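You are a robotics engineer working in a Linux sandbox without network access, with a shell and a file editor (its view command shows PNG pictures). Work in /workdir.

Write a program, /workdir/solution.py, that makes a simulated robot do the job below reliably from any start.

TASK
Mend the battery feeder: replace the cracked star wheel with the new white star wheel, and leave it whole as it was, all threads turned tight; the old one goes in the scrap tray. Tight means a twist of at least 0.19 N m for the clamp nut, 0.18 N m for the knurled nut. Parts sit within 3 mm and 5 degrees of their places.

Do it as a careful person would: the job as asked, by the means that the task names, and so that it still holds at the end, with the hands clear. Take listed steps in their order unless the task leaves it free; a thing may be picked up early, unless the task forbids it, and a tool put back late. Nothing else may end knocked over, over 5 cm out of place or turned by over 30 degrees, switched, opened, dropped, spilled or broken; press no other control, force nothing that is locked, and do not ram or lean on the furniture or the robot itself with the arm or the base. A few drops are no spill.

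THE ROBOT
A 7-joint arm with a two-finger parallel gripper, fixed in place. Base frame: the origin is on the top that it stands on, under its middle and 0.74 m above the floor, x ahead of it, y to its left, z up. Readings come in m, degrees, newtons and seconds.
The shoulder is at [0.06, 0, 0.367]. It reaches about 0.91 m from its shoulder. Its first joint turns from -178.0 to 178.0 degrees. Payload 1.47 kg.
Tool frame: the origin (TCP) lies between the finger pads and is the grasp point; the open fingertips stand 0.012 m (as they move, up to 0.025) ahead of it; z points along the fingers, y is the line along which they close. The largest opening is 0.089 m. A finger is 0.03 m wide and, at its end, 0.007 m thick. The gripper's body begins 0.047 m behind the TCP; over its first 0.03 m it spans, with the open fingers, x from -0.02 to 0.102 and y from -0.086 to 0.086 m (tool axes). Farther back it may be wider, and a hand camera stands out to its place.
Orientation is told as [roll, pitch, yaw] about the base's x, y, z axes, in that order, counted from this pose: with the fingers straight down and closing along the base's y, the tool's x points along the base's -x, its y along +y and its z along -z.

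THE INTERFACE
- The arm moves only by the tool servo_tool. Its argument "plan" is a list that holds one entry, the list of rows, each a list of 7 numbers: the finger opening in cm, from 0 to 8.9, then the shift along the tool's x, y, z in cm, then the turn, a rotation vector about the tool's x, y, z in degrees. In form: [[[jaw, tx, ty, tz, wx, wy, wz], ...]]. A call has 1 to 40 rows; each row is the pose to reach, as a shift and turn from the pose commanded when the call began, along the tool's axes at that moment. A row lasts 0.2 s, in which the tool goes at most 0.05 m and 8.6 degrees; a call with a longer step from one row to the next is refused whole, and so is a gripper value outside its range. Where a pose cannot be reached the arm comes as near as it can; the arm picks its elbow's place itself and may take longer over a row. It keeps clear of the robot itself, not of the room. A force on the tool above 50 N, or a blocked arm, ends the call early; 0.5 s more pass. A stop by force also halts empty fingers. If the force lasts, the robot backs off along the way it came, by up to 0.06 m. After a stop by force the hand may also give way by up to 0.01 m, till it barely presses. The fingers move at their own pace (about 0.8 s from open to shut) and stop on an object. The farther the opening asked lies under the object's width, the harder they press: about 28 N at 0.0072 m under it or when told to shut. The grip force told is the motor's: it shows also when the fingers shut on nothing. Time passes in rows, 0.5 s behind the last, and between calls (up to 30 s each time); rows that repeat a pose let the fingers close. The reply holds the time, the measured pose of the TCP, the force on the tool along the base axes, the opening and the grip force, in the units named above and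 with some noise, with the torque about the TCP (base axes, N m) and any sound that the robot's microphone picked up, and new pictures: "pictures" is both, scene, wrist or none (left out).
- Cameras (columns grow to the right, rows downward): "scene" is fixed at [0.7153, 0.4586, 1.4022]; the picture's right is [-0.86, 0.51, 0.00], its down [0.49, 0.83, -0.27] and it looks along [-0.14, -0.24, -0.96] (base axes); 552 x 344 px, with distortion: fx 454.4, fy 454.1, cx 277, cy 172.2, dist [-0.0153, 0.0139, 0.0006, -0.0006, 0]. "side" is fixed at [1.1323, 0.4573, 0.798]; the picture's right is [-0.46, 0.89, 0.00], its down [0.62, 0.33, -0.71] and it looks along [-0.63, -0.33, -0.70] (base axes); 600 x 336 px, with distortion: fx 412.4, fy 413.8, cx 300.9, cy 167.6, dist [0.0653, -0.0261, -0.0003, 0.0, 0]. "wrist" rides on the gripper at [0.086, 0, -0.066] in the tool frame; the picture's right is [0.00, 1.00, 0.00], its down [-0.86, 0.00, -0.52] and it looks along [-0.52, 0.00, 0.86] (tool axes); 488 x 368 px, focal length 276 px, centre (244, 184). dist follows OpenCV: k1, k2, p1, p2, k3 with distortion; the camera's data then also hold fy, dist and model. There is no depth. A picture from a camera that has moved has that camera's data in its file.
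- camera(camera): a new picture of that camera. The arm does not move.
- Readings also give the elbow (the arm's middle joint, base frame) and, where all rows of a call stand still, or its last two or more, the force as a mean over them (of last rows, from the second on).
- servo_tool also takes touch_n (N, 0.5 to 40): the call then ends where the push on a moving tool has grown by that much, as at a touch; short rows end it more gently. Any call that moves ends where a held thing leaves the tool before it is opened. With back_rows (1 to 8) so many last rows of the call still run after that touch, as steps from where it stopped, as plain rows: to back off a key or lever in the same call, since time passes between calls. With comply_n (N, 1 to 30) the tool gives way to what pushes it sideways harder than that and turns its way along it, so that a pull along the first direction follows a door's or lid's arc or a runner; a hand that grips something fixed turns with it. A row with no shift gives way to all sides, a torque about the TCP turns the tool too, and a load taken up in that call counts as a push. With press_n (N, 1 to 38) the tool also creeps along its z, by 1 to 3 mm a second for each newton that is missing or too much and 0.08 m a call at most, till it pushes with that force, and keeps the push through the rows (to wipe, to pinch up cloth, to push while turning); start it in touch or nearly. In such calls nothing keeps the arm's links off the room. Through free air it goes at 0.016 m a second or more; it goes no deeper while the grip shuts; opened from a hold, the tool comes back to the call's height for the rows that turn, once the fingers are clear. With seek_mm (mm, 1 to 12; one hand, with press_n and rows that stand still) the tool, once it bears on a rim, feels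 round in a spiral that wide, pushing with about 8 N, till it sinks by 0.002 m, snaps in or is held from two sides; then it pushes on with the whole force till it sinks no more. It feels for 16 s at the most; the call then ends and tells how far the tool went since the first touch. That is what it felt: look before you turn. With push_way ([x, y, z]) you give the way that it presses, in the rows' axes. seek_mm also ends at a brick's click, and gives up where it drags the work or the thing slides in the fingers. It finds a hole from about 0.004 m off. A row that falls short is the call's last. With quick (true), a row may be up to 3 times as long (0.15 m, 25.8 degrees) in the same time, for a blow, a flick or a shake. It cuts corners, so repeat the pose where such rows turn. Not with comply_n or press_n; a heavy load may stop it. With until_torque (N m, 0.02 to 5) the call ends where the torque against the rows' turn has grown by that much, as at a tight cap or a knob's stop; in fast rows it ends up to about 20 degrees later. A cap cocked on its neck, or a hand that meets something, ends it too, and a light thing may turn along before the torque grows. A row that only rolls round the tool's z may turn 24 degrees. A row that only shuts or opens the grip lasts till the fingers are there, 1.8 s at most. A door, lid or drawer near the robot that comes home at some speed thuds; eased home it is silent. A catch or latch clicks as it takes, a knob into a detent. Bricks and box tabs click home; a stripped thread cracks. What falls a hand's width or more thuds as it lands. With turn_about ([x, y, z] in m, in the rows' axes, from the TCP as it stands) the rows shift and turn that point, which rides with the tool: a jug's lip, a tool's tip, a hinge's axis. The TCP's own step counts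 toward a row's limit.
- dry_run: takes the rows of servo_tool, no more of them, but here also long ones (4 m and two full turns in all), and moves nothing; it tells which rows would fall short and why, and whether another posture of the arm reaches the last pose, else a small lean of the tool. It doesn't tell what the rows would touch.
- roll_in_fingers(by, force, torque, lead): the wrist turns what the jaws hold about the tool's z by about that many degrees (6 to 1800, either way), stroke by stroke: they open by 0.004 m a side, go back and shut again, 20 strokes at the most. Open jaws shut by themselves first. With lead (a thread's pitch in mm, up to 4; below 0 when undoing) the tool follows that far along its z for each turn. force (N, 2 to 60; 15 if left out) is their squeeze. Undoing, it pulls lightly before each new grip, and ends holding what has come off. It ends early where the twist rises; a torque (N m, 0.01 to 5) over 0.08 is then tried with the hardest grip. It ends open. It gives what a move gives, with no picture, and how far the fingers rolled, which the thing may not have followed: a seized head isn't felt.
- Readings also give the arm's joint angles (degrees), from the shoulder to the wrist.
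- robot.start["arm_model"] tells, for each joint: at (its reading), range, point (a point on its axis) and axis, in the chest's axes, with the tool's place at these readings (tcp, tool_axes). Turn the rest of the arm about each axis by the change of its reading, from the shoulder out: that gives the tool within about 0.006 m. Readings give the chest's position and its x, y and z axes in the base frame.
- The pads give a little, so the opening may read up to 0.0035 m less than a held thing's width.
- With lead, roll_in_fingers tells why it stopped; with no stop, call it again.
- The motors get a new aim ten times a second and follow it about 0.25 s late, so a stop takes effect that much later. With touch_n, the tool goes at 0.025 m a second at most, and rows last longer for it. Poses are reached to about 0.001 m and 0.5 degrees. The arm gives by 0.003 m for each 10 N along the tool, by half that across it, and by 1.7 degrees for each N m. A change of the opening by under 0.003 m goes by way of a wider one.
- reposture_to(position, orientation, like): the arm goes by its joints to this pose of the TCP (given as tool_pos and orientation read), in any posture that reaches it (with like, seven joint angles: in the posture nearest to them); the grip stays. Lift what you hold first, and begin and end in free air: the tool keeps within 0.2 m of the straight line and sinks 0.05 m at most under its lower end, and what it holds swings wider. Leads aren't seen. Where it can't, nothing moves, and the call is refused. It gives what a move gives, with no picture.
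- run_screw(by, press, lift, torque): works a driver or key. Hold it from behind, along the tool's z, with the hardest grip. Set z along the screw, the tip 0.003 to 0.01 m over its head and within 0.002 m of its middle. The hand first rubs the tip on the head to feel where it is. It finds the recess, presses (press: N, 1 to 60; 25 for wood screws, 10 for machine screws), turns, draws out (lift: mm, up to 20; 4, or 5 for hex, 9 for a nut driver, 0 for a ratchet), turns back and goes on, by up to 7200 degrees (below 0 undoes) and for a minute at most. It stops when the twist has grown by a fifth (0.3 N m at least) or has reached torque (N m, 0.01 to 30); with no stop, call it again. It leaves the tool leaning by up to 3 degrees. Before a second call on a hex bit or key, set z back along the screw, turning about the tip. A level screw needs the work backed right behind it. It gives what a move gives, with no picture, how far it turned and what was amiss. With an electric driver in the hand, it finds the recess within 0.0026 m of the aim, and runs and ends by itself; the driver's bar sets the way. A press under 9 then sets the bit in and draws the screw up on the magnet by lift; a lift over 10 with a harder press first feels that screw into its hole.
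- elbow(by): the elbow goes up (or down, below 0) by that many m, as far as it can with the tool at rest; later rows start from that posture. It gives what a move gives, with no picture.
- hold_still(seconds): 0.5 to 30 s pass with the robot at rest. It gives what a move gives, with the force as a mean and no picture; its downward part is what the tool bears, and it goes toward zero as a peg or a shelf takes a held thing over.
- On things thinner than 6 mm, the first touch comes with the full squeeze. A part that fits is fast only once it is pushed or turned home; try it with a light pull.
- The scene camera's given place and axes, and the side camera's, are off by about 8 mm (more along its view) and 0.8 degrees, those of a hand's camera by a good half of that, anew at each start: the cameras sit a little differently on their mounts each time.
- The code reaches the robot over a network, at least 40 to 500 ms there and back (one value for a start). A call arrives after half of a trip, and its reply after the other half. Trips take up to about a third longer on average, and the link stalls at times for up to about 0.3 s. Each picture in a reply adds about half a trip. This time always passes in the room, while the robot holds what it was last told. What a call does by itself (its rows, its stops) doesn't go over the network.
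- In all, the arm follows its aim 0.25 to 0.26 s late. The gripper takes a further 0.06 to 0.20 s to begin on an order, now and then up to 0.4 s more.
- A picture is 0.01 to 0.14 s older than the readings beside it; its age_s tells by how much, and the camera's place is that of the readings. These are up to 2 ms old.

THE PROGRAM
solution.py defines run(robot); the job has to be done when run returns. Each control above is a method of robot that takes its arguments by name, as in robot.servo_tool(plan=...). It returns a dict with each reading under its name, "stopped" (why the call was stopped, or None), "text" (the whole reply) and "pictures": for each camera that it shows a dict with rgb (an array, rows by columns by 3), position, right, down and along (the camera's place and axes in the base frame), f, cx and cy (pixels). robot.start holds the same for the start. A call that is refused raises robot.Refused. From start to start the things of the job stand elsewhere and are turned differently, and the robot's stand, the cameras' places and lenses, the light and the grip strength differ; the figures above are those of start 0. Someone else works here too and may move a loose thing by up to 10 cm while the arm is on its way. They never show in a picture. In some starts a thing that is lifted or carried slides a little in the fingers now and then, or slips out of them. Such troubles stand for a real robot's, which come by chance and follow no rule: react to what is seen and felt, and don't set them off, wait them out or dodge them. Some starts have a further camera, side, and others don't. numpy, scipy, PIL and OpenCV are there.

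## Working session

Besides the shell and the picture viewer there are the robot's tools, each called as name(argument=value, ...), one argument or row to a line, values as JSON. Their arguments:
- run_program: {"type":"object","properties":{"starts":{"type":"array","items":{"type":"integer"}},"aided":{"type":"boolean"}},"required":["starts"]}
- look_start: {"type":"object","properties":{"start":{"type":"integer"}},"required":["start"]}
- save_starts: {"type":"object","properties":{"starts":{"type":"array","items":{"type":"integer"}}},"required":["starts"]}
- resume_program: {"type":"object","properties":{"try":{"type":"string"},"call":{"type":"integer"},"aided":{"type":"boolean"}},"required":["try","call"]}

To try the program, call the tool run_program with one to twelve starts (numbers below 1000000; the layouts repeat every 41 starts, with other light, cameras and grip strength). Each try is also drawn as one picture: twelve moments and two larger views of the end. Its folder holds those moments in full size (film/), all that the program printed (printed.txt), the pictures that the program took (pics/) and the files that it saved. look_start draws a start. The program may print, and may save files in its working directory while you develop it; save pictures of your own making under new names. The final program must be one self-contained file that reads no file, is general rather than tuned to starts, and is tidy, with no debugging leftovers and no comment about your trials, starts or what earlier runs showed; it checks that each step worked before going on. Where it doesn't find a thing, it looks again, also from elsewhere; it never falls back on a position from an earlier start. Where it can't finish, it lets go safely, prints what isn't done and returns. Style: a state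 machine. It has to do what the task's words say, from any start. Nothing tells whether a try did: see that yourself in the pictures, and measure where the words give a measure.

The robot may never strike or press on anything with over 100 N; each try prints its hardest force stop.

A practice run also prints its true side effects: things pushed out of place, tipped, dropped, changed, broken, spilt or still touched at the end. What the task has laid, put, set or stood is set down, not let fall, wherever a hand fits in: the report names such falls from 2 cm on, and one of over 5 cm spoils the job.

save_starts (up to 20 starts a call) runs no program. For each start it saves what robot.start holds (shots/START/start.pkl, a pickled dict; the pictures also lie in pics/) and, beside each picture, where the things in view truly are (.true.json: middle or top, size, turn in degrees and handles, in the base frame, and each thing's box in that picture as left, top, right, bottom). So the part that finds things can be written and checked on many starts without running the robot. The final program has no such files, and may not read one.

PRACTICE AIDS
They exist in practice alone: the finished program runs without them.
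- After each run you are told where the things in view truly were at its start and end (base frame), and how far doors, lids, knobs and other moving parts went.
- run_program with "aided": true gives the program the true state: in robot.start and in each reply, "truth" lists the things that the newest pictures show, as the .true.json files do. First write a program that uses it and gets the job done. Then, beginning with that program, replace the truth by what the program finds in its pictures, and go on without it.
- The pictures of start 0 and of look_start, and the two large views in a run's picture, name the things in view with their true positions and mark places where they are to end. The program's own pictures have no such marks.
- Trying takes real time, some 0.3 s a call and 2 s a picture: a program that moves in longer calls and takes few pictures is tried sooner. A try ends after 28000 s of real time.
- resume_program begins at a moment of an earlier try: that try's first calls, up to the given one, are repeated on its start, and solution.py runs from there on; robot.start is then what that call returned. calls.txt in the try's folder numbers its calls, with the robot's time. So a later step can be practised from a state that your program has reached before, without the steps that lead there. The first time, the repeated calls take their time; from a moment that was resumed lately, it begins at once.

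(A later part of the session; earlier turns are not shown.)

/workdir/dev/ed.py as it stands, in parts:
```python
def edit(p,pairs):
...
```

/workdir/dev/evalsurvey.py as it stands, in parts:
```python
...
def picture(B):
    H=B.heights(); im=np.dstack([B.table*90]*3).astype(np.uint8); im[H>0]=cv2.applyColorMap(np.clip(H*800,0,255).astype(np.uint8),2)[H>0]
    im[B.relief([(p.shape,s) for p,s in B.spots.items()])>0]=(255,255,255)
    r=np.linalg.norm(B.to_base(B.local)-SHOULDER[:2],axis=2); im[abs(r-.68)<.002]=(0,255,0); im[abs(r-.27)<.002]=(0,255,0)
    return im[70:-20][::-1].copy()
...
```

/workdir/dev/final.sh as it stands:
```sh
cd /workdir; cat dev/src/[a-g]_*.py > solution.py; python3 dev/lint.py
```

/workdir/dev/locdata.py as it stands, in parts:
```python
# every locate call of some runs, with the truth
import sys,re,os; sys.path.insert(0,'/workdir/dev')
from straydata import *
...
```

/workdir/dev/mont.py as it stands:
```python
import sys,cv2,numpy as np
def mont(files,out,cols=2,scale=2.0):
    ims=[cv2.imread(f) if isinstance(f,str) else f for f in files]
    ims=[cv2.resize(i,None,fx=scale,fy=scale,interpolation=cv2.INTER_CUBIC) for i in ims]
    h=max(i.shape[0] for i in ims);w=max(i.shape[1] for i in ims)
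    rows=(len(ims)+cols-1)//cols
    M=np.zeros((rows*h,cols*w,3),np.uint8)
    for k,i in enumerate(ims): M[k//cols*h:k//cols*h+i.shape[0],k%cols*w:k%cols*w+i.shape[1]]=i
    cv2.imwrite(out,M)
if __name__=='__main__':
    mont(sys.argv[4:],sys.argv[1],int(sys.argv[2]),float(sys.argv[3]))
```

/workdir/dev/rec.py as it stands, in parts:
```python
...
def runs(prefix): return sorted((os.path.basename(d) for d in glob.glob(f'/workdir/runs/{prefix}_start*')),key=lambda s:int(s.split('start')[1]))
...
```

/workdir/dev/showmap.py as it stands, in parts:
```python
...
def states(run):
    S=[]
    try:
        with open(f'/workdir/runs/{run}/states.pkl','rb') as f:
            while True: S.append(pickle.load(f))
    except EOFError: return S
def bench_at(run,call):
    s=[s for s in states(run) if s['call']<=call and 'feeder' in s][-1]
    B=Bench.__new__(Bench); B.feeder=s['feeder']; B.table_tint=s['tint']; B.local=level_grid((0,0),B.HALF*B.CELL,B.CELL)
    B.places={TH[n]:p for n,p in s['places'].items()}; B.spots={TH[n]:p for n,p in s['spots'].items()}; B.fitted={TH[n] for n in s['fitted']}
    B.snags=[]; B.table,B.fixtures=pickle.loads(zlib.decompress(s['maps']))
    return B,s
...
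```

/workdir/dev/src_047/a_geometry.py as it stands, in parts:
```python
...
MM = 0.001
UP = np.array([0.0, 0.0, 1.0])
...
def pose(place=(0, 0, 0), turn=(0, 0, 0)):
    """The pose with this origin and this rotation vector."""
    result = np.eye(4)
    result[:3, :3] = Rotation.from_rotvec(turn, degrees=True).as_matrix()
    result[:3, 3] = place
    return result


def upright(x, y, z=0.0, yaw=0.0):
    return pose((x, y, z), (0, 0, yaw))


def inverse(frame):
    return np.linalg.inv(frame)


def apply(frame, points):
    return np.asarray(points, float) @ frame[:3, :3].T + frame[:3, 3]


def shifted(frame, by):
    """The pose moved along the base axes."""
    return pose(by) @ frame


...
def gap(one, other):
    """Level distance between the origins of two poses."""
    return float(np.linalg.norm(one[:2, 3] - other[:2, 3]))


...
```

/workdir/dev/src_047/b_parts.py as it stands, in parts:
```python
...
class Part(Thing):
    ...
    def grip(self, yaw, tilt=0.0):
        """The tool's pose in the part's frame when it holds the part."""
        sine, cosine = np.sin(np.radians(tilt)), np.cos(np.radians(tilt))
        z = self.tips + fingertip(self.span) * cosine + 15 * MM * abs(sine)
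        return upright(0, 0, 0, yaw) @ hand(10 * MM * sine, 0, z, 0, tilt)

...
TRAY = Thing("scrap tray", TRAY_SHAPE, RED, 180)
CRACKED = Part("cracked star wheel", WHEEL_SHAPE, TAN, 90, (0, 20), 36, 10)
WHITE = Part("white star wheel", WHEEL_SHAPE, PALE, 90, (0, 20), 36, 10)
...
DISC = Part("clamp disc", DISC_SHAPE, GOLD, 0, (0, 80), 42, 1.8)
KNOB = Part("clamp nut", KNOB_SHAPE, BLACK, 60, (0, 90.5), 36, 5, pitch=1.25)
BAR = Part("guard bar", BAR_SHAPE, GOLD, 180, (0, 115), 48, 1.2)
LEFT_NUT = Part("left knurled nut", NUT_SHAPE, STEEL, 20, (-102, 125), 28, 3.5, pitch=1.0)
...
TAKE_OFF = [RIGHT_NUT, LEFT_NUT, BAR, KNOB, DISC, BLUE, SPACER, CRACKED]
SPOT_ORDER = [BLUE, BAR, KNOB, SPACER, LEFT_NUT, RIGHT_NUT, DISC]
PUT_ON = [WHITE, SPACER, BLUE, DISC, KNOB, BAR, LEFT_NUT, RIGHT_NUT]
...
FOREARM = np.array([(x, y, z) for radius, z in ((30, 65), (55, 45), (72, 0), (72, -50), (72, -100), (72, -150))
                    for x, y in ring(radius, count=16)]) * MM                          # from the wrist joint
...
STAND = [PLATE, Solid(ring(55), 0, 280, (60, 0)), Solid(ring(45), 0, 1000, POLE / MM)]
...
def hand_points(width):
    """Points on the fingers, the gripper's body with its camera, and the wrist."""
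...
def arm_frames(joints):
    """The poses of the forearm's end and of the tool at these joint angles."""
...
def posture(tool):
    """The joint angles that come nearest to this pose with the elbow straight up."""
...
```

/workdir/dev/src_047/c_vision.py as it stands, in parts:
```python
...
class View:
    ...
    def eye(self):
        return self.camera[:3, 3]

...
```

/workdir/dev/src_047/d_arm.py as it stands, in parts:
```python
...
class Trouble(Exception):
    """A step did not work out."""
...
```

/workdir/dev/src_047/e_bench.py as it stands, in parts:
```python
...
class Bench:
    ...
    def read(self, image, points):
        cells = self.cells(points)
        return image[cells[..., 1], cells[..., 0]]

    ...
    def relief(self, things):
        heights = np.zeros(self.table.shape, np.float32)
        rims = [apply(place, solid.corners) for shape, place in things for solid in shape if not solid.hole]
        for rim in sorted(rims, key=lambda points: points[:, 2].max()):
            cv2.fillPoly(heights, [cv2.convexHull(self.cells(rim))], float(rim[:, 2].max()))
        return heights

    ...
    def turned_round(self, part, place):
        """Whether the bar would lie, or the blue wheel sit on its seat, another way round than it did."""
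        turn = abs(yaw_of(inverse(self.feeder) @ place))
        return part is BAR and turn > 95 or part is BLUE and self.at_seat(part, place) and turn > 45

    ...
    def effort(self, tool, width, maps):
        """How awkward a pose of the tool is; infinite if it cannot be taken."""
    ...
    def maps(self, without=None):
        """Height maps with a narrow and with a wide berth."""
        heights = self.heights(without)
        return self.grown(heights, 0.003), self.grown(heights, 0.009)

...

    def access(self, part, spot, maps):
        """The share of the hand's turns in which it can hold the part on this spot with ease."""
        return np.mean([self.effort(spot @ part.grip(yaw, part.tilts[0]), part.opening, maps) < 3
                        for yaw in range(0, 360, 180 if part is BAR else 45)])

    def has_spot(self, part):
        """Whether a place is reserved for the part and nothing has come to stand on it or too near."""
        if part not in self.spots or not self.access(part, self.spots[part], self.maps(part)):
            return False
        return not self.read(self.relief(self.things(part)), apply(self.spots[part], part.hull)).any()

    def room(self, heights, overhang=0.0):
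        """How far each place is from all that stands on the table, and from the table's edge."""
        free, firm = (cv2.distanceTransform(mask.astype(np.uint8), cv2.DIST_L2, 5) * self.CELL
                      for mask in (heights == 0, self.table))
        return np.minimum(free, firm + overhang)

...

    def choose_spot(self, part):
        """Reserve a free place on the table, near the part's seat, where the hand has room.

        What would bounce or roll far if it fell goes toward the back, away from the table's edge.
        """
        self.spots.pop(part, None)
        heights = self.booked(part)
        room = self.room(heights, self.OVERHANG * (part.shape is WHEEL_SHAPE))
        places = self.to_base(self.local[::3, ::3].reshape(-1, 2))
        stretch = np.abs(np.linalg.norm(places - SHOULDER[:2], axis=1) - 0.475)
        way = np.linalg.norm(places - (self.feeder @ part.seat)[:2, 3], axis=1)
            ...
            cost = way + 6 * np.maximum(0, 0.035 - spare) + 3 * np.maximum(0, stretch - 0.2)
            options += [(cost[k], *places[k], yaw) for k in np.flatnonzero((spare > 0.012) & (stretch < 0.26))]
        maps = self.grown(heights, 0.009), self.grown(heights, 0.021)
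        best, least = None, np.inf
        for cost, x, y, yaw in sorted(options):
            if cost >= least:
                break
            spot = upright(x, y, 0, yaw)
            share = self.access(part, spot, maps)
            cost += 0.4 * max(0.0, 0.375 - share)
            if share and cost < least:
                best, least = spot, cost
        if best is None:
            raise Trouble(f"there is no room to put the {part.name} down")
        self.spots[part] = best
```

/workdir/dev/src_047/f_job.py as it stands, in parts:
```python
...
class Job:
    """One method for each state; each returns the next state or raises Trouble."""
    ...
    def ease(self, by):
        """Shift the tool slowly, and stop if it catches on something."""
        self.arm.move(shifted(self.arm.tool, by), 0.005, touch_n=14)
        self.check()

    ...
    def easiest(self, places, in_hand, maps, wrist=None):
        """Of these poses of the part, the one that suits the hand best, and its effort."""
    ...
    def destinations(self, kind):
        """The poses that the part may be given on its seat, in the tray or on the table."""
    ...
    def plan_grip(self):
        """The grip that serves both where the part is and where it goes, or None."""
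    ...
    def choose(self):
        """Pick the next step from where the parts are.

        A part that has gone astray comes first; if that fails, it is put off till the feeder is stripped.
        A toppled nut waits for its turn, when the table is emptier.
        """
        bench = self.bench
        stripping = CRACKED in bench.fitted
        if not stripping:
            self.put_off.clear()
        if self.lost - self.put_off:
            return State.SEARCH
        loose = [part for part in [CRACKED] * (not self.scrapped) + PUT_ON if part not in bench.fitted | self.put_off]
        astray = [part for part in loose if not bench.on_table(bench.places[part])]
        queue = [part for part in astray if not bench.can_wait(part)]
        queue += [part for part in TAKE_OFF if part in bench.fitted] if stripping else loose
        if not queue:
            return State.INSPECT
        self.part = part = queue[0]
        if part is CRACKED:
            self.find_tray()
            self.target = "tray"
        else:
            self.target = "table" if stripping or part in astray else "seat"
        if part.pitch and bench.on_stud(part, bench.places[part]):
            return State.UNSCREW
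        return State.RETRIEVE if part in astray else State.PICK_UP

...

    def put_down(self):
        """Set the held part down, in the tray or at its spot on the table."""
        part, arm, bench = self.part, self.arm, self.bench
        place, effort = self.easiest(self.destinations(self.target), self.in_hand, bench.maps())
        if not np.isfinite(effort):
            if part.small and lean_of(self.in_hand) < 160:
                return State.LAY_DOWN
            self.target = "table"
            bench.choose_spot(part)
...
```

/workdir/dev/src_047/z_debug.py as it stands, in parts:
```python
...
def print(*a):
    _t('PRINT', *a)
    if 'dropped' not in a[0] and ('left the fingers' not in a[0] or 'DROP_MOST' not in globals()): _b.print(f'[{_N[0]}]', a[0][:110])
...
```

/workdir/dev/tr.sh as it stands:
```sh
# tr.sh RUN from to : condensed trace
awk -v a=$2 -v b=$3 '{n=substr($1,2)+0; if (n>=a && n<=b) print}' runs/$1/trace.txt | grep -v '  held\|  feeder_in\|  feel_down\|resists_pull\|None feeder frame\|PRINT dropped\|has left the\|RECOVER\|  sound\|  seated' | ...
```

```bash
cd /workdir; sh dev/tr.sh 048_start2057 100 120; cat > /tmp/d1.py <<'EOF'
import sys; sys.path.insert(0,'/workdir/dev')
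from locdata import *
run='048_start2057'; L=rec.log(run)
s=[s for s in states(run) if s['state']=='put_down' and s['part']=='guard bar'][0]
B,_=bench_at(run,s['call']); B.places.pop(BAR,None); ih=s['in_hand']
print('in hand',np.round(ih,4)); print('planned',np.round(inverse(BAR.grip(0,8)),4))
def why(tool,width,maps):
    P=apply(tool,hand_points(width)); c=[(P[:,2]-B.read(h,P)) for h in maps]; j=posture(tool); F=apply(arm_frames(j)[0],FOREARM)
    return [ (round(x.min()*1000,1),np.round(hand_points(width)[x.argmin()]*1000).tolist()) for x in c], np.round(j).tolist(), [round((F[:,2]-B.read(h,F)).min()*1000,1) for h in maps], B.effort(tool,width,maps)
sp=B.spots[BAR]; print(np.round(inverse(B.feeder)@sp,3))
for yaw in (0,180): print(yaw,why(sp@upright(0,0,0,yaw)@inverse(ih),BAR.opening,B.maps()))
cv2.imwrite('v/m.png',picture(B).repeat(2,0).repeat(2,1))
import glob
for run in [r for p in ('042','046','044') for r in rec.runs(p)]:
    L=rec.log(run)
    for s in states(run):
        if s['state']=='put_down' and s['in_hand'] is not None:
            p=TH[s['part']]; P=apply(inverse(s['in_hand']),hand_points(p.opening)); 
            if p in (BAR,DISC): print(run[4:],p.name,round(P[:,2].min()*1000,1),end='; ')
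EOF
python3 /tmp/d1.py; for f in 123 129 132; do cat runs/047_start2057/pics/${f}_wrist.json | head -c 400; echo; done; for f in runs/048_start2057/pics/1[12]*_wrist.json; do echo $f; head -c 400 $f; echo; done
```

```text
[101]   spot left nut [718, 11, 0] y5.2 l0.0 sup 0.89
[101] PICK_UP guard bar table
[109] PUT_DOWN guard bar table
[118]   spot guard bar [593, 91, 0] y0.2 l0.0 sup 0.94
[118] Traceback (most recent call last):
in hand [[-0.9903 -0.0013  0.1392 -0.0022]
 [-0.0011  1.      0.0017  0.    ]
 [-0.1392  0.0016 -0.9903  0.0259]
 [ 0.      0.      0.      1.    ]]
planned [[-0.9903 -0.      0.1392 -0.0022]
 [ 0.      1.      0.      0.    ]
 [-0.1392 -0.     -0.9903  0.0259]
 [ 0.      0.      0.      1.    ]]
[[ 1.    -0.     0.    -0.042]
 [ 0.     1.     0.     0.138]
 [ 0.     0.     1.     0.   ]
 [ 0.     0.     0.     1.   ]]
0 ([(np.float64(-0.5), [-15.0, -75.0, -42.0]), (np.float64(-0.5), [-15.0, -75.0, -42.0])], [10.0, 41.0, 0.0, 117.0, -5.0, 13.0, 15.0], [np.float64(188.8), np.float64(185.9)], np.float64(0.011716235584010179))
180 ([(np.float64(3.7), [-15.0, -39.0, 20.0]), (np.float64(3.7), [-15.0, -39.0, 20.0])], [9.0, 47.0, 0.0, 100.0, 2.0, 40.0, -172.0], [np.float64(209.9), np.float64(209.9)], inf)
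start1233 guard bar 3.4; start1233 clamp disc 3.4; start1234 guard bar 4.1; start1234 clamp disc 3.9; start1239 guard bar 3.8; start1239 clamp disc 4.0; start1243 guard bar 3.5; start1243 clamp disc 3.7; start1247 guard bar 3.3; start1247 clamp disc 3.0; start1251 guard bar 3.0; start1251 clamp disc 4.1; start1253 guard bar 3.8; start1253 clamp disc 3.5; start1255 guard bar 3.9; start1255 clamp disc 4.0; start1260 guard bar 3.9; start1260 clamp disc 4.3; start1261 guard bar 4.7; start1261 clamp disc 3.4; start1264 guard bar 3.4; start1264 clamp disc 4.0; start1269 guard bar 3.6; start1269 clamp disc 4.5; start2 guard bar 3.6; start2 clamp disc 3.8; start5 guard bar 3.4; start5 clamp disc 3.9; start9 guard bar 4.3; start9 clamp disc 3.8; start12 guard bar 4.9; start12 clamp disc 4.2; start17 guard bar 3.7; start17 clamp disc 3.8; start20 guard bar 3.9; start20 clamp disc 3.7; start23 guard bar 3.6; start23 clamp disc 3.6; start27 guard bar 3.7; start27 clamp disc 4.1; start33 guard bar 3.7; start33 clamp disc 4.0; start39 guard bar 3.1; start39 clamp disc 3.7; start2 guard bar 3.9; start2 clamp disc 4.2; start5 guard bar 3.4; start5 clamp disc 4.2; start9 guard bar 4.0; start9 clamp disc 3.7; start13 guard bar 3.5; start13 clamp disc 3.6; start17 guard bar 3.5; start17 clamp disc 3.4; start20 guard bar 3.2; start20 clamp disc 3.0; start23 guard bar 4.4; start23 clamp disc 4.8; start27 guard bar 3.7; start27 clamp disc 3.5; start27 clamp disc 3.4; start27 guard bar 6.3; start33 guard bar 3.4; start33 clamp disc 3.2; start39 guard bar 4.4; start39 clamp disc 3.4; {"position": [0.7311, 0.0973, 0.1396], "right": [0.9878, -0.1562, 0.0051], "down": [-0.136, -0.8424, 0.5215], "along": [-0.0772, -0.5158, -0.8532], "f": 275.9, "cx": 244.0, "cy": 184.0, "age_s": 0.047}
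{"position": [0.7301, 0.0962, 0.1533], "right": [0.9878, -0.1559, 0.0018], "down": [-0.1345, -0.8468, 0.5147], "along": [-0.0786, -0.5087, -0.8573], "f": 275.9, "cx": 244.0, "cy": 184.0, "age_s": 0.031}
{"position": [0.6246, 0.23, 0.2788], "right": [-0.0023, -1.0, -0.0013], "down": [-0.9201, 0.0016, 0.3919], "along": [-0.3918, 0.0021, -0.92], "f": 275.9, "cx": 244.0, "cy": 184.0, "age_s": 0.024}
runs/048_start2057/pics/122_wrist.json
{"position": [0.732, 0.0958, 0.1407], "right": [0.9869, -0.1613, -0.0022], "down": [-0.1372, -0.846, 0.5153], "along": [-0.0849, -0.5083, -0.857], "f": 275.9, "cx": 244.0, "cy": 184.0, "age_s": 0.053}
runs/048_start2057/pics/128_wrist.json
{"position": [0.732, 0.0958, 0.1525], "right": [0.9869, -0.1611, -0.0019], "down": [-0.1371, -0.8461, 0.5152], "along": [-0.0845, -0.5082, -0.8571], "f": 275.9, "cx": 244.0, "cy": 184.0, "age_s": 0.024}
```

```bash
cd /workdir; cat > /tmp/e2.py <<'EOF'
import sys; sys.path.insert(0,'/workdir/dev')
from ed import edit
edit('e_bench.py',[(('''    def access(self, part, spot, maps):''','''    def has_spot(self, part):'''),'''    def access(self, part, spot, maps, grip=None):
        """The share of the hand's turns in which it can hold the part on this spot with ease."""
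        grips = [part.grip(0, part.tilts[0])] + ([] if grip is None else [grip])
        return min(np.mean([self.effort(spot @ upright(0, 0, 0, yaw) @ grip, part.opening, maps) < 3
                            for yaw in range(0, 360, 180 if part is BAR else 45)]) for grip in grips)

'''),
('''    def choose_spot(self, part):
        """Reserve a free place on the table, near the part's seat, where the hand has room.
''','''    def choose_spot(self, part, grip=None):
        """Reserve a free place on the table, near the part's seat, where the hand has room, also with this grip.
'''),
('''            share = self.access(part, spot, maps)
''','''            share = self.access(part, shifted(spot, -2.5 * MM * UP), maps, grip)
''')])
edit('f_job.py',[('''            self.target = "table"
            bench.choose_spot(part)
            raise Trouble(f"the hand has no room to set''','''            self.target = "table"
            bench.choose_spot(part, inverse(self.in_hand))
            raise Trouble(f"the hand has no room to set''')])
EOF
python3 /tmp/e2.py; sh dev/final.sh | grep -v swing_o
cat > /tmp/d2.py <<'EOF'
# plan the whole job on recorded maps; perturb the grip as the real arm does and see whether the set-down stays feasible
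import sys,time; sys.path.insert(0,'/workdir/dev')
from locdata import *
runs=[r for p in sys.argv[2:] for r in rec.runs(p) if os.path.exists(f'/workdir/runs/{r}/states.pkl')][int(sys.argv[1])::2]
for run in runs:
    rng=np.random.default_rng(1)
    s=[s for s in states(run) if 'feeder' in s][0]; B,_=bench_at(run,s['call']); L=rec.log(run)
    B.fixtures=np.maximum(np.where(np.isclose(B.fixtures,0.11),0,B.fixtures),B.relief([(STAND,np.eye(4))])).astype(np.float32)
    if WHITE not in B.places or TRAY not in B.places: print('skip',run); continue
    J=Job(type('R',(),{'start':L[s['call']][2]})); J.bench=B; B.spots={}; t=time.time()
    for part in SPOT_ORDER: B.choose_spot(part)
    t=time.time()-t; out=[]; ways=[round(gap(p,B.feeder@q.seat)*1000) for q,p in B.spots.items()]
    for part,target in [(p,'tray' if p is CRACKED else 'table') for p in TAKE_OFF]+[(p,'seat') for p in PUT_ON]:
        J.part=part; J.target=target
        g=J.plan_grip(); tilt=np.degrees(np.arcsin(g[2,0]))
        e0=B.effort(B.places[part]@g,part.opening,B.maps(part)); maps=B.maps(part); D=J.destinations(J.target)
        bad=sum(not np.isfinite(J.easiest(D,inverse(g@pose(rng.normal(0,0.0007,3),rng.normal(0,0.5,3))),maps)[1]) for _ in range(10 if part is BAR else 2))
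        pl,e=J.easiest(D,inverse(g),maps); B.places[part]=pl
        if target=='seat': B.fitted.add(part); B.spots.pop(part,None)
        else: B.fitted.discard(part)
        if bad or (abs(tilt)>1 and part is not BAR) or J.target!=target or max(e,e0)>3 or B.turned_round(part,pl): out.append(f'{part.name[:7]}>{J.target} t{tilt:.0f} e{e0:.1f}/{e:.1f} {"TURNED" if B.turned_round(part,pl) else ""} {"BAD%d"%bad if bad else ""}')
    print(run,f'{t:.0f}s',ways,out,flush=True)
EOF
(timeout 400 python3 /tmp/d2.py 0 048 042 046 036 035 > /tmp/o0 2>&1 & timeout 400 python3 /tmp/d2.py 1 048 042 046 036 035 > /tmp/o1 2>&1; wait); cat /tmp/o0 /tmp/o1
```

```text
2090 lines
048_start2057 0s [228, 153, 228, 243, 219, 187, 132] ['cracked>tray t22 e0.2/1.5  ']
042_start1234 0s [228, 156, 271, 132, 228, 221, 156] ['cracked>tray t32 e1.0/0.9  ']
042_start1243 0s [247, 147, 253, 258, 126, 219, 132] ['cracked>tray t22 e0.0/0.4  ']
042_start1251 0s [234, 138, 178, 183, 96, 265, 132] ['cracked>tray t22 e0.8/0.9  ', 'white s>seat t-12 e0.0/0.3  ']
042_start1255 0s [246, 141, 191, 195, 185, 99, 132] []
042_start1261 0s [230, 141, 185, 225, 194, 200, 132] ['cracked>tray t32 e1.0/0.8  ']
042_start1269 0s [250, 142, 189, 220, 210, 98, 132] ['white s>seat t32 e0.6/1.1  ']
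046_start5 0s [250, 142, 189, 186, 123, 202, 132] ['cracked>tray t-12 e0.1/0.3  ', 'white s>seat t22 e0.6/0.8  ']
046_start12 0s [240, 143, 185, 337, 87, 249, 242] ['cracked>tray t32 e1.1/0.6  ']
046_start20 0s [248, 141, 191, 233, 193, 76, 132] ['white s>seat t-22 e0.1/0.3  ']
046_start27 0s [248, 141, 191, 240, 87, 177, 132] ['cracked>tray t32 e1.0/0.7  ']
046_start39 0s [250, 142, 189, 220, 210, 98, 132] ['cracked>tray t-12 e0.1/0.3  ', 'white s>seat t32 e0.5/1.1  ']
042_start1233 0s [236, 141, 191, 189, 193, 172, 132] ['cracked>tray t22 e0.1/0.3  ', 'white s>seat t-12 e0.7/0.3  ']
042_start1239 0s [248, 141, 191, 232, 207, 185, 133] ['cracked>tray t32 e1.0/1.4  ']
042_start1247 0s [210, 138, 178, 238, 192, 79, 132] ['cracked>tray t32 e1.0/0.9  ']
042_start1253 0s [206, 164, 197, 207, 126, 216, 283] ['cracked>tray t22 e0.0/0.3  ']
042_start1260 0s [247, 141, 191, 239, 218, 210, 132] ['cracked>tray t12 e0.0/0.3  ']
042_start1264 0s [248, 141, 185, 233, 214, 177, 132] ['cracked>tray t32 e1.0/0.9  ']
046_start2 0s [232, 141, 198, 191, 207, 177, 132] ['cracked>tray t32 e1.1/0.6  ']
046_start9 0s [248, 141, 178, 233, 214, 185, 133] ['cracked>tray t32 e1.0/1.6  ']
046_start17 0s [210, 138, 178, 238, 192, 79, 132] ['cracked>tray t32 e1.0/1.0  ']
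046_start23 0s [206, 164, 200, 186, 126, 216, 293] ['cracked>tray t22 e0.0/0.3  ']
046_start33 0s [228, 159, 252, 237, 235, 229, 132] ['cracked>tray t32 e1.0/0.9  ']
```

```bash
cd /workdir; cat > /tmp/m1.py <<'EOF'
import sys,glob,json,cv2,numpy as np
sys.path.insert(0,'/workdir/dev')
from mont import mont
def strip(run,lo,hi):
    fs=[f for f in sorted(glob.glob(f'runs/{run}/pics/*_wrist.png')) if lo<=int(f.split('/')[-1][:3])<=hi]
    ims=[]
    for f in fs:
        im=cv2.imread(f); cv2.putText(im,run[-4:]+' '+f.split('/')[-1][:3],(5,25),0,0.8,(0,255,0),2); ims.append(im)
    return ims
for r in ('047_start2069','047_start2072'): print(r,[f.split('/')[-1][:3] for f in sorted(glob.glob(f'runs/{r}/pics/*_wrist.png'))])
ims=strip('047_start2069',420,500)[:12]+strip('047_start2072',340,420)[:12]
mont(ims,'v/m2.png',6,0.55)
EOF
python3 /tmp/m1.py
```

```text
047_start2069 ['000', '009', '013', '015', '018', '022', '024', '027', '029', '034', '079', '085', '090', '132', '138', '142', '155', '161', '164', '198', '204', '208', '220', '225', '228', '240', '246', '250', '262', '267', '269', '273', '284', '290', '294', '305', '312', '316', '330', '336', '342', '346', '357', '363', '368', '371', '382', '389', '394', '397', '410', '447', '450', '456', '458', '461', '463', '472', '478', '482', '485', '497', '538', '541', '554', '591', '593', '594']
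047_start2072 ['000', '002', '005', '007', '010', '013', '016', '018', '021', '026', '069', '075', '079', '121', '126', '130', '142', '147', '151', '182', '188', '191', '202', '207', '210', '222', '228', '232', '243', '248', '250', '253', '266', '272', '276', '287', '293', '297', '309', '317', '321', '332', '340', '344', '354', '356', '358', '360', '363', '365', '367', '370', '380', '388', '392', '405', '435', '439', '450', '456', '460', '464', '467', '479', '515', '518', '530', '571', '573', '574']
```

View /workdir/v/m2.png

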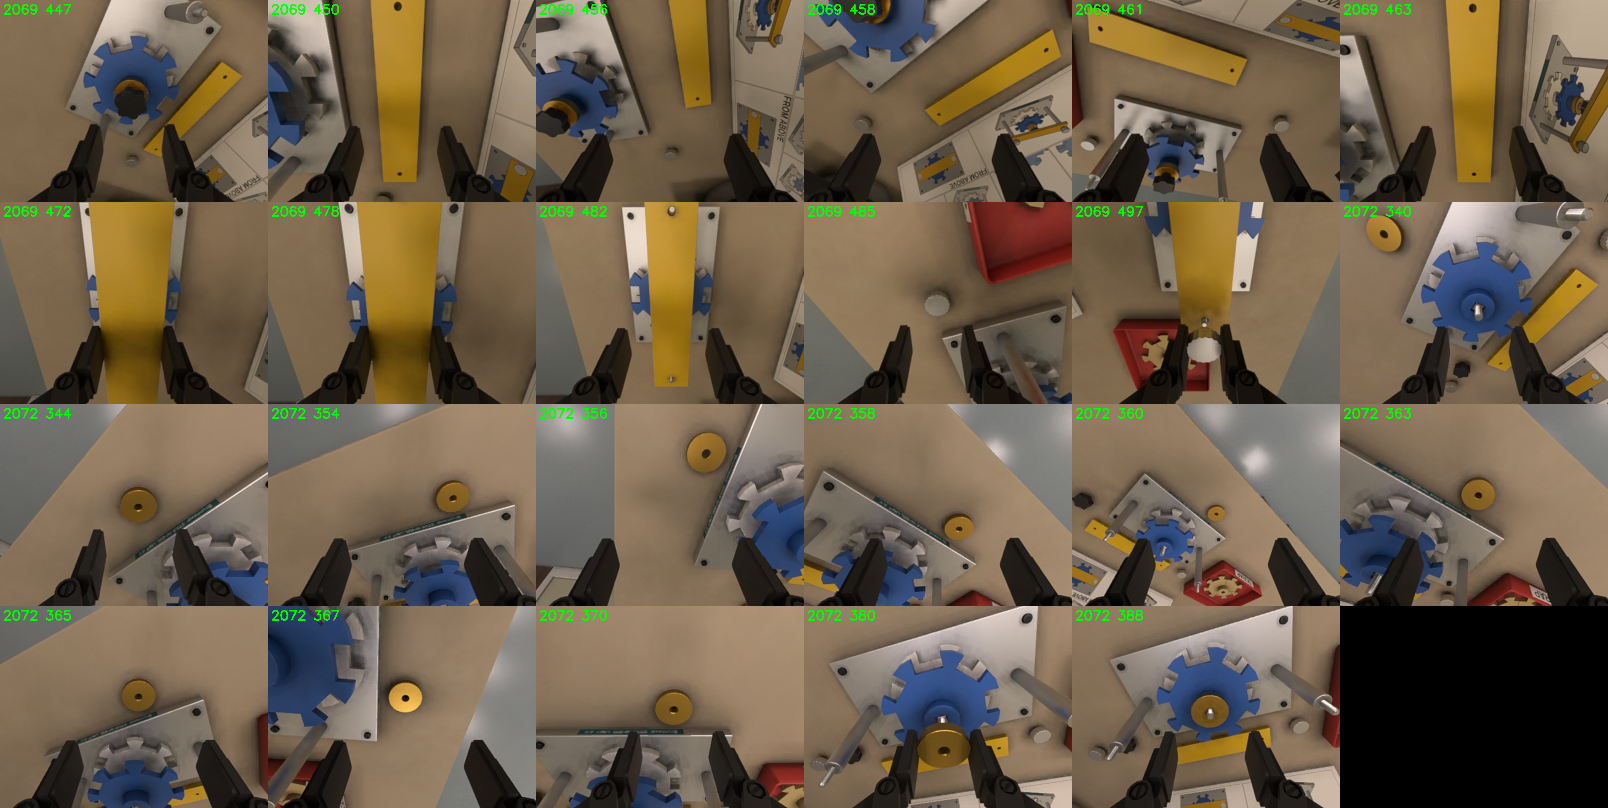

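```bash
cd /workdir; cat > /tmp/d3.py <<'EOF'
import sys; sys.path.insert(0,'/workdir/dev')
from locdata import *
run='048_start2057'; L=rec.log(run)
s=[s for s in states(run) if s['state']=='put_down' and s['part']=='guard bar'][0]
for dz in (0.0,0.001,0.002):
    B,_=bench_at(run,s['call']); B.places.pop(BAR,None); J=Job(type('R',(),{'start':L[s['call']][2]})); J.bench=B; J.part=BAR; J.target='table'
    J.in_hand=pose((0,0,-dz))@s['in_hand']
    e=J.easiest(J.destinations('table'),J.in_hand,B.maps())[1]
    B.choose_spot(BAR,inverse(J.in_hand))
    print(dz,e,J.easiest(J.destinations('table'),J.in_hand,B.maps())[1],np.round((inverse(B.feeder)@B.spots[BAR])[:2,3],3))
EOF
python3 /tmp/d3.py; sh dev/final.sh | grep -v swing_o; cp solution.py dev/final_049.py; cp -r dev/src dev/src_049; python3 -c "
for n in (2098,2091,2095,2099,2103,2106,2109,2112,2115,2119,2123,2128): print(n, n%41, end='; ')"
```

```text
0.0 0.06516527710933423 0.06582385560453903 [-0.042  0.147]
0.001 inf 0.06592309481625029 [-0.042  0.147]
0.002 inf 0.0660231874488662 [-0.042  0.147]
2090 lines
2098 7; 2091 0; 2095 4; 2099 8; 2103 12; 2106 15; 2109 18; 2112 21; 2115 24; 2119 28; 2123 32; 2128 37; 
```

run_program(
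  starts=[2098,2091,2095,2099,2103,2106,2109,2112,2115,2119,2123,2128],
)

```text
start 2098: the program ran to its end; ended at 1124 s after 499 calls; force stops 0; side effects: none; picture: runs/049_start2098/film.png
truly, at the start (base frame, m): star wheel middle [0.376, 0.077, 0.011], turned -128.0 degrees; star wheel middle [0.55, 0.23, 0.069], turned 180.0 degrees; clamp disc middle [0.55, 0.23, 0.085], turned 180.0 degrees; guard bar middle [0.55, 0.23, 0.12], turned 180.0 degrees; clamp nut middle [0.55, 0.23, 0.102], turned 180.0 degrees; knurled nut middle [0.652, 0.23, 0.134], turned 180.0 degrees; knurled nut middle [0.448, 0.23, 0.134], turned 180.0 degrees; cracked star wheel middle [0.55, 0.23, 0.031], turned 180.0 degrees; scrap tray top [0.84, 0.15, 0.004], turned 180.0 degrees; leaflet middle [0.556, -0.147, 0.133], turned 179.0 degrees
truly, at the end (base frame, m): star wheel middle [0.55, 0.23, 0.031], turned -90.0 degrees; star wheel middle [0.55, 0.23, 0.069], turned -180.0 degrees; clamp disc middle [0.551, 0.23, 0.085], turned 165.0 degrees; guard bar middle [0.55, 0.231, 0.12], turned 180.0 degrees; clamp nut middle [0.55, 0.23, 0.102], turned -107.0 degrees; knurled nut middle [0.652, 0.23, 0.134], turned 119.0 degrees; knurled nut middle [0.448, 0.23, 0.134], turned 72.0 degrees; cracked star wheel middle [0.841, 0.148, 0.015], turned 165.0 degrees; scrap tray top [0.84, 0.15, 0.004], turned 180.0 degrees; scrap tray middle [0.84, 0.15, 0.018], turned 180.0 degrees; leaflet middle [0.556, -0.147, 0.133], turned 179.0 degrees
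The clamp nut is tightened to 0.31 N m.
The left knurled nut is tightened to 0.30 N m.
The right knurled nut is tightened to 0.30 N m.
The feeder is mended and the cracked star wheel is in the scrap tray.

start 2091: the program ran to its end; ended at 1160 s after 523 calls; force stops 0; side effects: none; picture: runs/049_start2091/film.png
truly, at the start (base frame, m): star wheel middle [0.256, 0.161, 0.011], turned 179.0 degrees; star wheel middle [0.5, 0.13, 0.069], turned 180.0 degrees; clamp disc middle [0.5, 0.13, 0.085], turned 180.0 degrees; guard bar middle [0.5, 0.13, 0.12], turned 180.0 degrees; knurled nut middle [0.602, 0.13, 0.134], turned 180.0 degrees; knurled nut middle [0.398, 0.13, 0.134], turned 180.0 degrees; cracked star wheel middle [0.5, 0.13, 0.031], turned 180.0 degrees; scrap tray top [0.79, 0.05, 0.004], turned 180.0 degrees
truly, at the end (base frame, m): star wheel middle [0.5, 0.13, 0.031], turned 180.0 degrees; star wheel middle [0.5, 0.13, 0.069], turned -180.0 degrees; clamp disc middle [0.5, 0.129, 0.085], turned -180.0 degrees; guard bar middle [0.501, 0.13, 0.12], turned 180.0 degrees; knurled nut middle [0.602, 0.13, 0.134], turned 78.0 degrees; knurled nut middle [0.398, 0.13, 0.134], turned 104.0 degrees; cracked star wheel middle [0.793, 0.05, 0.015], turned 165.0 degrees; scrap tray top [0.79, 0.05, 0.004], turned 180.0 degrees; scrap tray middle [0.79, 0.05, 0.018], turned 180.0 degrees; leaflet middle [0.504, -0.194, 0.133], turned 168.0 degrees
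The clamp nut is tightened to 0.34 N m.
Trouble: the guard bar has caught on something.
The left knurled nut is tightened to 0.33 N m.
The right knurled nut is tightened to 0.32 N m.
The feeder is mended and the cracked star wheel is in the scrap tray.

start 2095: the program ran to its end; ended at 980 s after 496 calls; force stops 0; side effects: none; picture: runs/049_start2095/film.png
truly, at the start (base frame, m): star wheel middle [0.22, 0.245, 0.011], turned 56.0 degrees; star wheel middle [0.261, 0.516, 0.069], turned -135.0 degrees; clamp disc middle [0.261, 0.516, 0.085], turned -135.0 degrees; guard bar middle [0.261, 0.516, 0.12], turned -135.0 degrees; knurled nut middle [0.334, 0.588, 0.134], turned -135.0 degrees; knurled nut middle [0.189, 0.444, 0.134], turned -135.0 degrees; cracked star wheel middle [0.261, 0.516, 0.031], turned -135.0 degrees; scrap tray top [0.523, 0.665, 0.004], turned -135.0 degrees; leaflet middle [0.544, 0.288, 0.133], turned -136.0 degrees
truly, at the end (base frame, m): star wheel middle [0.262, 0.516, 0.031], turned 45.0 degrees; star wheel middle [0.262, 0.516, 0.069], turned -135.0 degrees; clamp disc middle [0.262, 0.517, 0.085], turned -140.0 degrees; guard bar middle [0.261, 0.517, 0.12], turned -135.0 degrees; clamp nut middle [0.261, 0.516, 0.102], turned -45.0 degrees; knurled nut middle [0.334, 0.588, 0.134], turned 74.0 degrees; knurled nut middle [0.189, 0.444, 0.134], turned 119.0 degrees; cracked star wheel middle [0.522, 0.664, 0.015], turned 118.0 degrees; scrap tray top [0.523, 0.665, 0.004], turned -135.0 degrees; leaflet middle [0.544, 0.288, 0.133], turned -136.0 degrees; scrap tray middle [0.523, 0.665, 0.018], turned -135.0 degrees
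The clamp nut is tightened to 0.29 N m.
The left knurled nut is tightened to 0.29 N m.
The right knurled nut is tightened to 0.31 N m.
The feeder is mended and the cracked star wheel is in the scrap tray.

start 2099: the program ran to its end; ended at 984 s after 508 calls; force stops 0; side effects: none; picture: runs/049_start2099/film.png
truly, at the start (base frame, m): star wheel middle [0.039, 0.375, 0.011], turned -19.0 degrees; star wheel middle [0.191, 0.587, 0.069], turned -135.0 degrees; clamp disc middle [0.191, 0.587, 0.085], turned -135.0 degrees; guard bar middle [0.191, 0.587, 0.12], turned -135.0 degrees; knurled nut middle [0.263, 0.659, 0.134], turned -135.0 degrees; knurled nut middle [0.119, 0.515, 0.134], turned -135.0 degrees; cracked star wheel middle [0.191, 0.587, 0.031], turned -135.0 degrees; scrap tray top [0.453, 0.735, 0.004], turned -135.0 degrees
truly, at the end (base frame, m): star wheel middle [0.191, 0.587, 0.031], turned -45.0 degrees; star wheel middle [0.191, 0.587, 0.069], turned -135.0 degrees; clamp disc middle [0.191, 0.588, 0.085], turned -150.0 degrees; guard bar middle [0.191, 0.587, 0.12], turned -135.0 degrees; clamp nut middle [0.191, 0.587, 0.102], turned -28.0 degrees; knurled nut middle [0.263, 0.659, 0.134], turned 129.0 degrees; knurled nut middle [0.119, 0.515, 0.134], turned 33.0 degrees; cracked star wheel middle [0.451, 0.727, 0.015], turned 118.0 degrees; scrap tray top [0.453, 0.735, 0.004], turned -135.0 degrees; leaflet middle [0.451, 0.417, 0.133], turned -139.0 degrees; scrap tray middle [0.453, 0.735, 0.018], turned -135.0 degrees
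The clamp nut is tightened to 0.31 N m.
The left knurled nut is tightened to 0.32 N m.
The right knurled nut is tightened to 0.31 N m.
The feeder is mended and the cracked star wheel is in the scrap tray.

start 2103: the program ran to its end; ended at 1110 s after 504 calls; force stops 0; side effects: none; picture: runs/049_start2103/film.png
truly, at the start (base frame, m): star wheel middle [0.307, 0.362, 0.011], turned 135.0 degrees; star wheel middle [0.55, 0.28, 0.069], turned 180.0 degrees; clamp disc middle [0.55, 0.28, 0.085], turned 180.0 degrees; guard bar middle [0.55, 0.28, 0.12], turned 180.0 degrees; knurled nut middle [0.652, 0.28, 0.134], turned 180.0 degrees; knurled nut middle [0.448, 0.28, 0.134], turned 180.0 degrees; cracked star wheel middle [0.55, 0.28, 0.031], turned 180.0 degrees; scrap tray top [0.84, 0.2, 0.004], turned 180.0 degrees; leaflet middle [0.406, 0.027, 0.133], turned -165.0 degrees
truly, at the end (base frame, m): star wheel middle [0.55, 0.28, 0.031], turned 90.0 degrees; star wheel middle [0.55, 0.28, 0.069], turned -180.0 degrees; clamp disc middle [0.551, 0.28, 0.085], turned 178.0 degrees; guard bar middle [0.551, 0.28, 0.12], turned -180.0 degrees; knurled nut middle [0.652, 0.28, 0.134], turned 27.0 degrees; knurled nut middle [0.448, 0.28, 0.134], turned 3.0 degrees; cracked star wheel middle [0.842, 0.198, 0.015], turned 75.0 degrees; scrap tray top [0.84, 0.2, 0.004], turned 180.0 degrees; scrap tray middle [0.84, 0.2, 0.018], turned 180.0 degrees; leaflet middle [0.406, 0.026, 0.133], turned -165.0 degrees
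The clamp nut is tightened to 0.34 N m.
The left knurled nut is tightened to 0.29 N m.
The right knurled nut is tightened to 0.39 N m.
The feeder is mended and the cracked star wheel is in the scrap tray.

start 2106: the program ran to its end; ended at 993 s after 492 calls; force stops 0; side effects: none; picture: runs/049_start2106/film.png
truly, at the start (base frame, m): star wheel middle [0.284, 0.12, 0.011], turned -51.0 degrees; star wheel middle [0.55, 0.18, 0.069], turned 180.0 degrees; clamp disc middle [0.55, 0.18, 0.085], turned 180.0 degrees; guard bar middle [0.55, 0.18, 0.12], turned 180.0 degrees; clamp nut middle [0.55, 0.18, 0.102], turned 180.0 degrees; knurled nut middle [0.652, 0.18, 0.134], turned 180.0 degrees; knurled nut middle [0.448, 0.18, 0.134], turned 180.0 degrees; cracked star wheel middle [0.55, 0.18, 0.031], turned 180.0 degrees; scrap tray top [0.84, 0.1, 0.004], turned 180.0 degrees
truly, at the end (base frame, m): star wheel middle [0.55, 0.18, 0.031], turned -90.0 degrees; star wheel middle [0.55, 0.18, 0.069], turned 180.0 degrees; clamp disc middle [0.55, 0.18, 0.085], turned 165.0 degrees; guard bar middle [0.55, 0.179, 0.12], turned -180.0 degrees; clamp nut middle [0.55, 0.18, 0.102], turned -92.0 degrees; knurled nut middle [0.652, 0.18, 0.134], turned 4.0 degrees; knurled nut middle [0.448, 0.18, 0.134], turned 18.0 degrees; cracked star wheel middle [0.842, 0.1, 0.015], turned 165.0 degrees; scrap tray top [0.84, 0.1, 0.004], turned 180.0 degrees; scrap tray middle [0.84, 0.1, 0.018], turned 180.0 degrees; leaflet middle [0.521, -0.144, 0.133], turned -174.0 degrees
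The clamp nut is tightened to 0.32 N m.
The left knurled nut is tightened to 0.33 N m.
The right knurled nut is tightened to 0.32 N m.
The feeder is mended and the cracked star wheel is in the scrap tray.

start 2109: the program ran to its end; ended at 1033 s after 563 calls; force stops 0; side effects: none; picture: runs/049_start2109/film.png
truly, at the start (base frame, m): star wheel middle [-0.005, 0.293, 0.011], turned -41.0 degrees; star wheel middle [0.191, 0.445, 0.069], turned -135.0 degrees; clamp disc middle [0.191, 0.445, 0.085], turned -135.0 degrees; guard bar middle [0.191, 0.445, 0.12], turned -135.0 degrees; knurled nut middle [0.263, 0.518, 0.134], turned -135.0 degrees; knurled nut middle [0.119, 0.373, 0.134], turned -135.0 degrees; cracked star wheel middle [0.191, 0.445, 0.031], turned -135.0 degrees; scrap tray top [0.453, 0.594, 0.004], turned -135.0 degrees
truly, at the end (base frame, m): star wheel middle [0.191, 0.445, 0.031], turned -46.0 degrees; star wheel middle [0.191, 0.446, 0.069], turned -135.0 degrees; clamp disc middle [0.191, 0.446, 0.085], turned -152.0 degrees; guard bar middle [0.191, 0.446, 0.12], turned -135.0 degrees; knurled nut middle [0.263, 0.518, 0.134], turned 155.0 degrees; knurled nut middle [0.119, 0.373, 0.134], turned 136.0 degrees; cracked star wheel middle [0.454, 0.596, 0.015], turned -150.0 degrees; scrap tray top [0.453, 0.594, 0.004], turned -135.0 degrees; scrap tray middle [0.453, 0.594, 0.018], turned -135.0 degrees; leaflet middle [0.402, 0.165, 0.133], turned -147.0 degrees
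Trouble: the fingers did not get the blue star wheel.
Trouble: the blue star wheel has left the fingers.
The clamp nut is tightened to 0.44 N m.
The left knurled nut is tightened to 0.37 N m.
The right knurled nut is tightened to 0.31 N m.
The feeder is mended and the cracked star wheel is in the scrap tray.

start 2112: the program ran to its end; ended at 1327 s after 622 calls; force stops 0; side effects: none; picture: runs/049_start2112/film.png
truly, at the start (base frame, m): star wheel middle [0.274, 0.022, 0.011], turned -134.0 degrees; star wheel middle [0.55, 0.13, 0.069], turned 180.0 degrees; clamp disc middle [0.55, 0.13, 0.085], turned 180.0 degrees; guard bar middle [0.55, 0.13, 0.12], turned 180.0 degrees; knurled nut middle [0.652, 0.13, 0.134], turned 180.0 degrees; knurled nut middle [0.448, 0.13, 0.134], turned 180.0 degrees; cracked star wheel middle [0.55, 0.13, 0.031], turned 180.0 degrees; scrap tray top [0.84, 0.05, 0.004], turned 180.0 degrees
truly, at the end (base frame, m): star wheel middle [0.55, 0.13, 0.031], turned -90.0 degrees; star wheel middle [0.55, 0.13, 0.069], turned -180.0 degrees; clamp disc middle [0.551, 0.13, 0.085], turned 161.0 degrees; guard bar middle [0.551, 0.13, 0.12], turned -180.0 degrees; knurled nut middle [0.652, 0.13, 0.134], turned 97.0 degrees; knurled nut middle [0.448, 0.13, 0.134], turned 171.0 degrees; cracked star wheel middle [0.841, 0.05, 0.015], turned 45.0 degrees; scrap tray top [0.84, 0.05, 0.004], turned 180.0 degrees; leaflet middle [0.609, -0.156, 0.133], turned 179.0 degrees; scrap tray middle [0.84, 0.05, 0.018], turned 180.0 degrees
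The clamp nut is tightened to 0.34 N m.
The left knurled nut is tightened to 0.30 N m.
Trouble: the right knurled nut has left the fingers.
Trouble: the right knurled nut has left the fingers.
The right knurled nut is tightened to 0.32 N m.
The feeder is mended and the cracked star wheel is in the scrap tray.

start 2115: the program ran to its end; ended at 1009 s after 534 calls; force stops 0; side effects: none; picture: runs/049_start2115/film.png
truly, at the start (base frame, m): star wheel middle [0.242, -0.182, 0.011], turned -118.0 degrees; star wheel middle [0.446, -0.332, 0.069], turned 135.0 degrees; clamp disc middle [0.446, -0.332, 0.085], turned 135.0 degrees; guard bar middle [0.446, -0.332, 0.12], turned 135.0 degrees; clamp nut middle [0.446, -0.332, 0.102], turned 135.0 degrees; knurled nut middle [0.518, -0.404, 0.134], turned 135.0 degrees; knurled nut middle [0.373, -0.26, 0.134], turned 135.0 degrees; cracked star wheel middle [0.446, -0.332, 0.031], turned 135.0 degrees; scrap tray top [0.594, -0.594, 0.004], turned 135.0 degrees
truly, at the end (base frame, m): star wheel middle [0.446, -0.332, 0.031], turned -135.0 degrees; star wheel middle [0.446, -0.332, 0.069], turned 135.0 degrees; clamp disc middle [0.446, -0.332, 0.085], turned 156.0 degrees; guard bar middle [0.446, -0.333, 0.12], turned 135.0 degrees; clamp nut middle [0.446, -0.332, 0.102], turned -164.0 degrees; knurled nut middle [0.518, -0.404, 0.134], turned 13.0 degrees; knurled nut middle [0.373, -0.26, 0.134], turned -3.0 degrees; cracked star wheel middle [0.596, -0.597, 0.015], turned 15.0 degrees; scrap tray top [0.594, -0.594, 0.004], turned 135.0 degrees; scrap tray middle [0.594, -0.594, 0.018], turned 135.0 degrees; leaflet middle [0.187, -0.411, 0.133], turned 135.0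 degrees
Trouble: the clamp disc has left the fingers.
The clamp nut is tightened to 0.34 N m.
The left knurled nut is tightened to 0.36 N m.
The right knurled nut is tightened to 0.29 N m.
The feeder is mended and the cracked star wheel is in the scrap tray.

start 2119: the program ran to its end; ended at 975 s after 518 calls; force stops 0; side effects: none; picture: runs/049_start2119/film.png
truly, at the start (base frame, m): star wheel middle [0.018, 0.321, 0.011], turned -13.0 degrees; star wheel middle [0.226, 0.481, 0.069], turned -135.0 degrees; clamp disc middle [0.226, 0.481, 0.085], turned -135.0 degrees; guard bar middle [0.226, 0.481, 0.12], turned -135.0 degrees; knurled nut middle [0.298, 0.553, 0.134], turned -135.0 degrees; knurled nut middle [0.154, 0.409, 0.134], turned -135.0 degrees; cracked star wheel middle [0.226, 0.481, 0.031], turned -135.0 degrees; scrap tray top [0.488, 0.629, 0.004], turned -135.0 degrees
truly, at the end (base frame, m): star wheel middle [0.227, 0.481, 0.031], turned -45.0 degrees; star wheel middle [0.226, 0.481, 0.069], turned 135.0 degrees; clamp disc middle [0.227, 0.481, 0.085], turned -136.0 degrees; guard bar middle [0.227, 0.481, 0.12], turned -135.0 degrees; knurled nut middle [0.298, 0.553, 0.134], turned 165.0 degrees; knurled nut middle [0.154, 0.409, 0.134], turned -178.0 degrees; cracked star wheel middle [0.488, 0.631, 0.015], turned -150.0 degrees; scrap tray top [0.488, 0.629, 0.004], turned -135.0 degrees; scrap tray middle [0.488, 0.629, 0.018], turned -135.0 degrees; leaflet middle [0.487, 0.234, 0.133], turned -134.0 degrees
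Trouble: the blue star wheel has left the fingers.
The clamp nut is tightened to 0.33 N m.
The left knurled nut is tightened to 0.34 N m.
The right knurled nut is tightened to 0.31 N m.
The feeder is mended and the cracked star wheel is in the scrap tray.

start 2123: the program ran to its end; ended at 1044 s after 513 calls; force stops 0; side effects: none; picture: runs/049_start2123/film.png
truly, at the start (base frame, m): star wheel middle [0.248, 0.117, 0.011], turned -120.0 degrees; star wheel middle [0.45, 0.28, 0.069], turned 180.0 degrees; clamp disc middle [0.45, 0.28, 0.085], turned 180.0 degrees; guard bar middle [0.45, 0.28, 0.12], turned 180.0 degrees; knurled nut middle [0.552, 0.28, 0.134], turned 180.0 degrees; knurled nut middle [0.348, 0.28, 0.134], turned 180.0 degrees; cracked star wheel middle [0.45, 0.28, 0.031], turned 180.0 degrees; scrap tray top [0.74, 0.2, 0.004], turned 180.0 degrees
truly, at the end (base frame, m): star wheel middle [0.45, 0.28, 0.031], turned -90.0 degrees; star wheel middle [0.45, 0.28, 0.069], turned 180.0 degrees; clamp disc middle [0.451, 0.28, 0.085], turned 164.0 degrees; guard bar middle [0.451, 0.28, 0.12], turned -180.0 degrees; knurled nut middle [0.552, 0.28, 0.134], turned 107.0 degrees; knurled nut middle [0.348, 0.28, 0.134], turned 115.0 degrees; cracked star wheel middle [0.739, 0.2, 0.015], turned 150.0 degrees; scrap tray top [0.74, 0.2, 0.004], turned 180.0 degrees; scrap tray middle [0.74, 0.2, 0.018], turned 180.0 degrees; leaflet middle [0.422, -0.105, 0.133], turned 180.0 degrees
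Trouble: the fingers did not get the blue star wheel.
The clamp nut is tightened to 0.31 N m.
The left knurled nut is tightened to 0.32 N m.
The right knurled nut is tightened to 0.33 N m.
The feeder is mended and the cracked star wheel is in the scrap tray.

start 2128: the program ran to its end; ended at 1057 s after 526 calls; force stops 0; side effects: none; picture: runs/049_start2128/film.png
truly, at the start (base frame, m): star wheel middle [0.147, 0.283, 0.011], turned -161.0 degrees; star wheel middle [0.45, 0.28, 0.069], turned 180.0 degrees; clamp disc middle [0.45, 0.28, 0.085], turned 180.0 degrees; guard bar middle [0.45, 0.28, 0.12], turned 180.0 degrees; knurled nut middle [0.552, 0.28, 0.134], turned 180.0 degrees; knurled nut middle [0.348, 0.28, 0.134], turned 180.0 degrees; cracked star wheel middle [0.45, 0.28, 0.031], turned 180.0 degrees; scrap tray top [0.74, 0.2, 0.004], turned 180.0 degrees; leaflet middle [0.545, -0.081, 0.133], turned -173.0 degrees
truly, at the end (base frame, m): star wheel middle [0.45, 0.28, 0.031], turned 180.0 degrees; star wheel middle [0.45, 0.28, 0.069], turned 180.0 degrees; clamp disc middle [0.45, 0.279, 0.085], turned 163.0 degrees; guard bar middle [0.45, 0.28, 0.12], turned 180.0 degrees; knurled nut middle [0.552, 0.28, 0.134], turned 126.0 degrees; knurled nut middle [0.348, 0.28, 0.134], turned 107.0 degrees; cracked star wheel middle [0.741, 0.199, 0.015], turned 152.0 degrees; scrap tray top [0.74, 0.2, 0.004], turned 180.0 degrees; scrap tray middle [0.74, 0.2, 0.018], turned 180.0 degrees; leaflet middle [0.545, -0.081, 0.133], turned -173.0 degrees
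Trouble: the guard bar has left the fingers.
The clamp nut is tightened to 0.33 N m.
The left knurled nut is tightened to 0.39 N m.
The right knurled nut is tightened to 0.33 N m.
The feeder is mended and the cracked star wheel is in the scrap tray.
```

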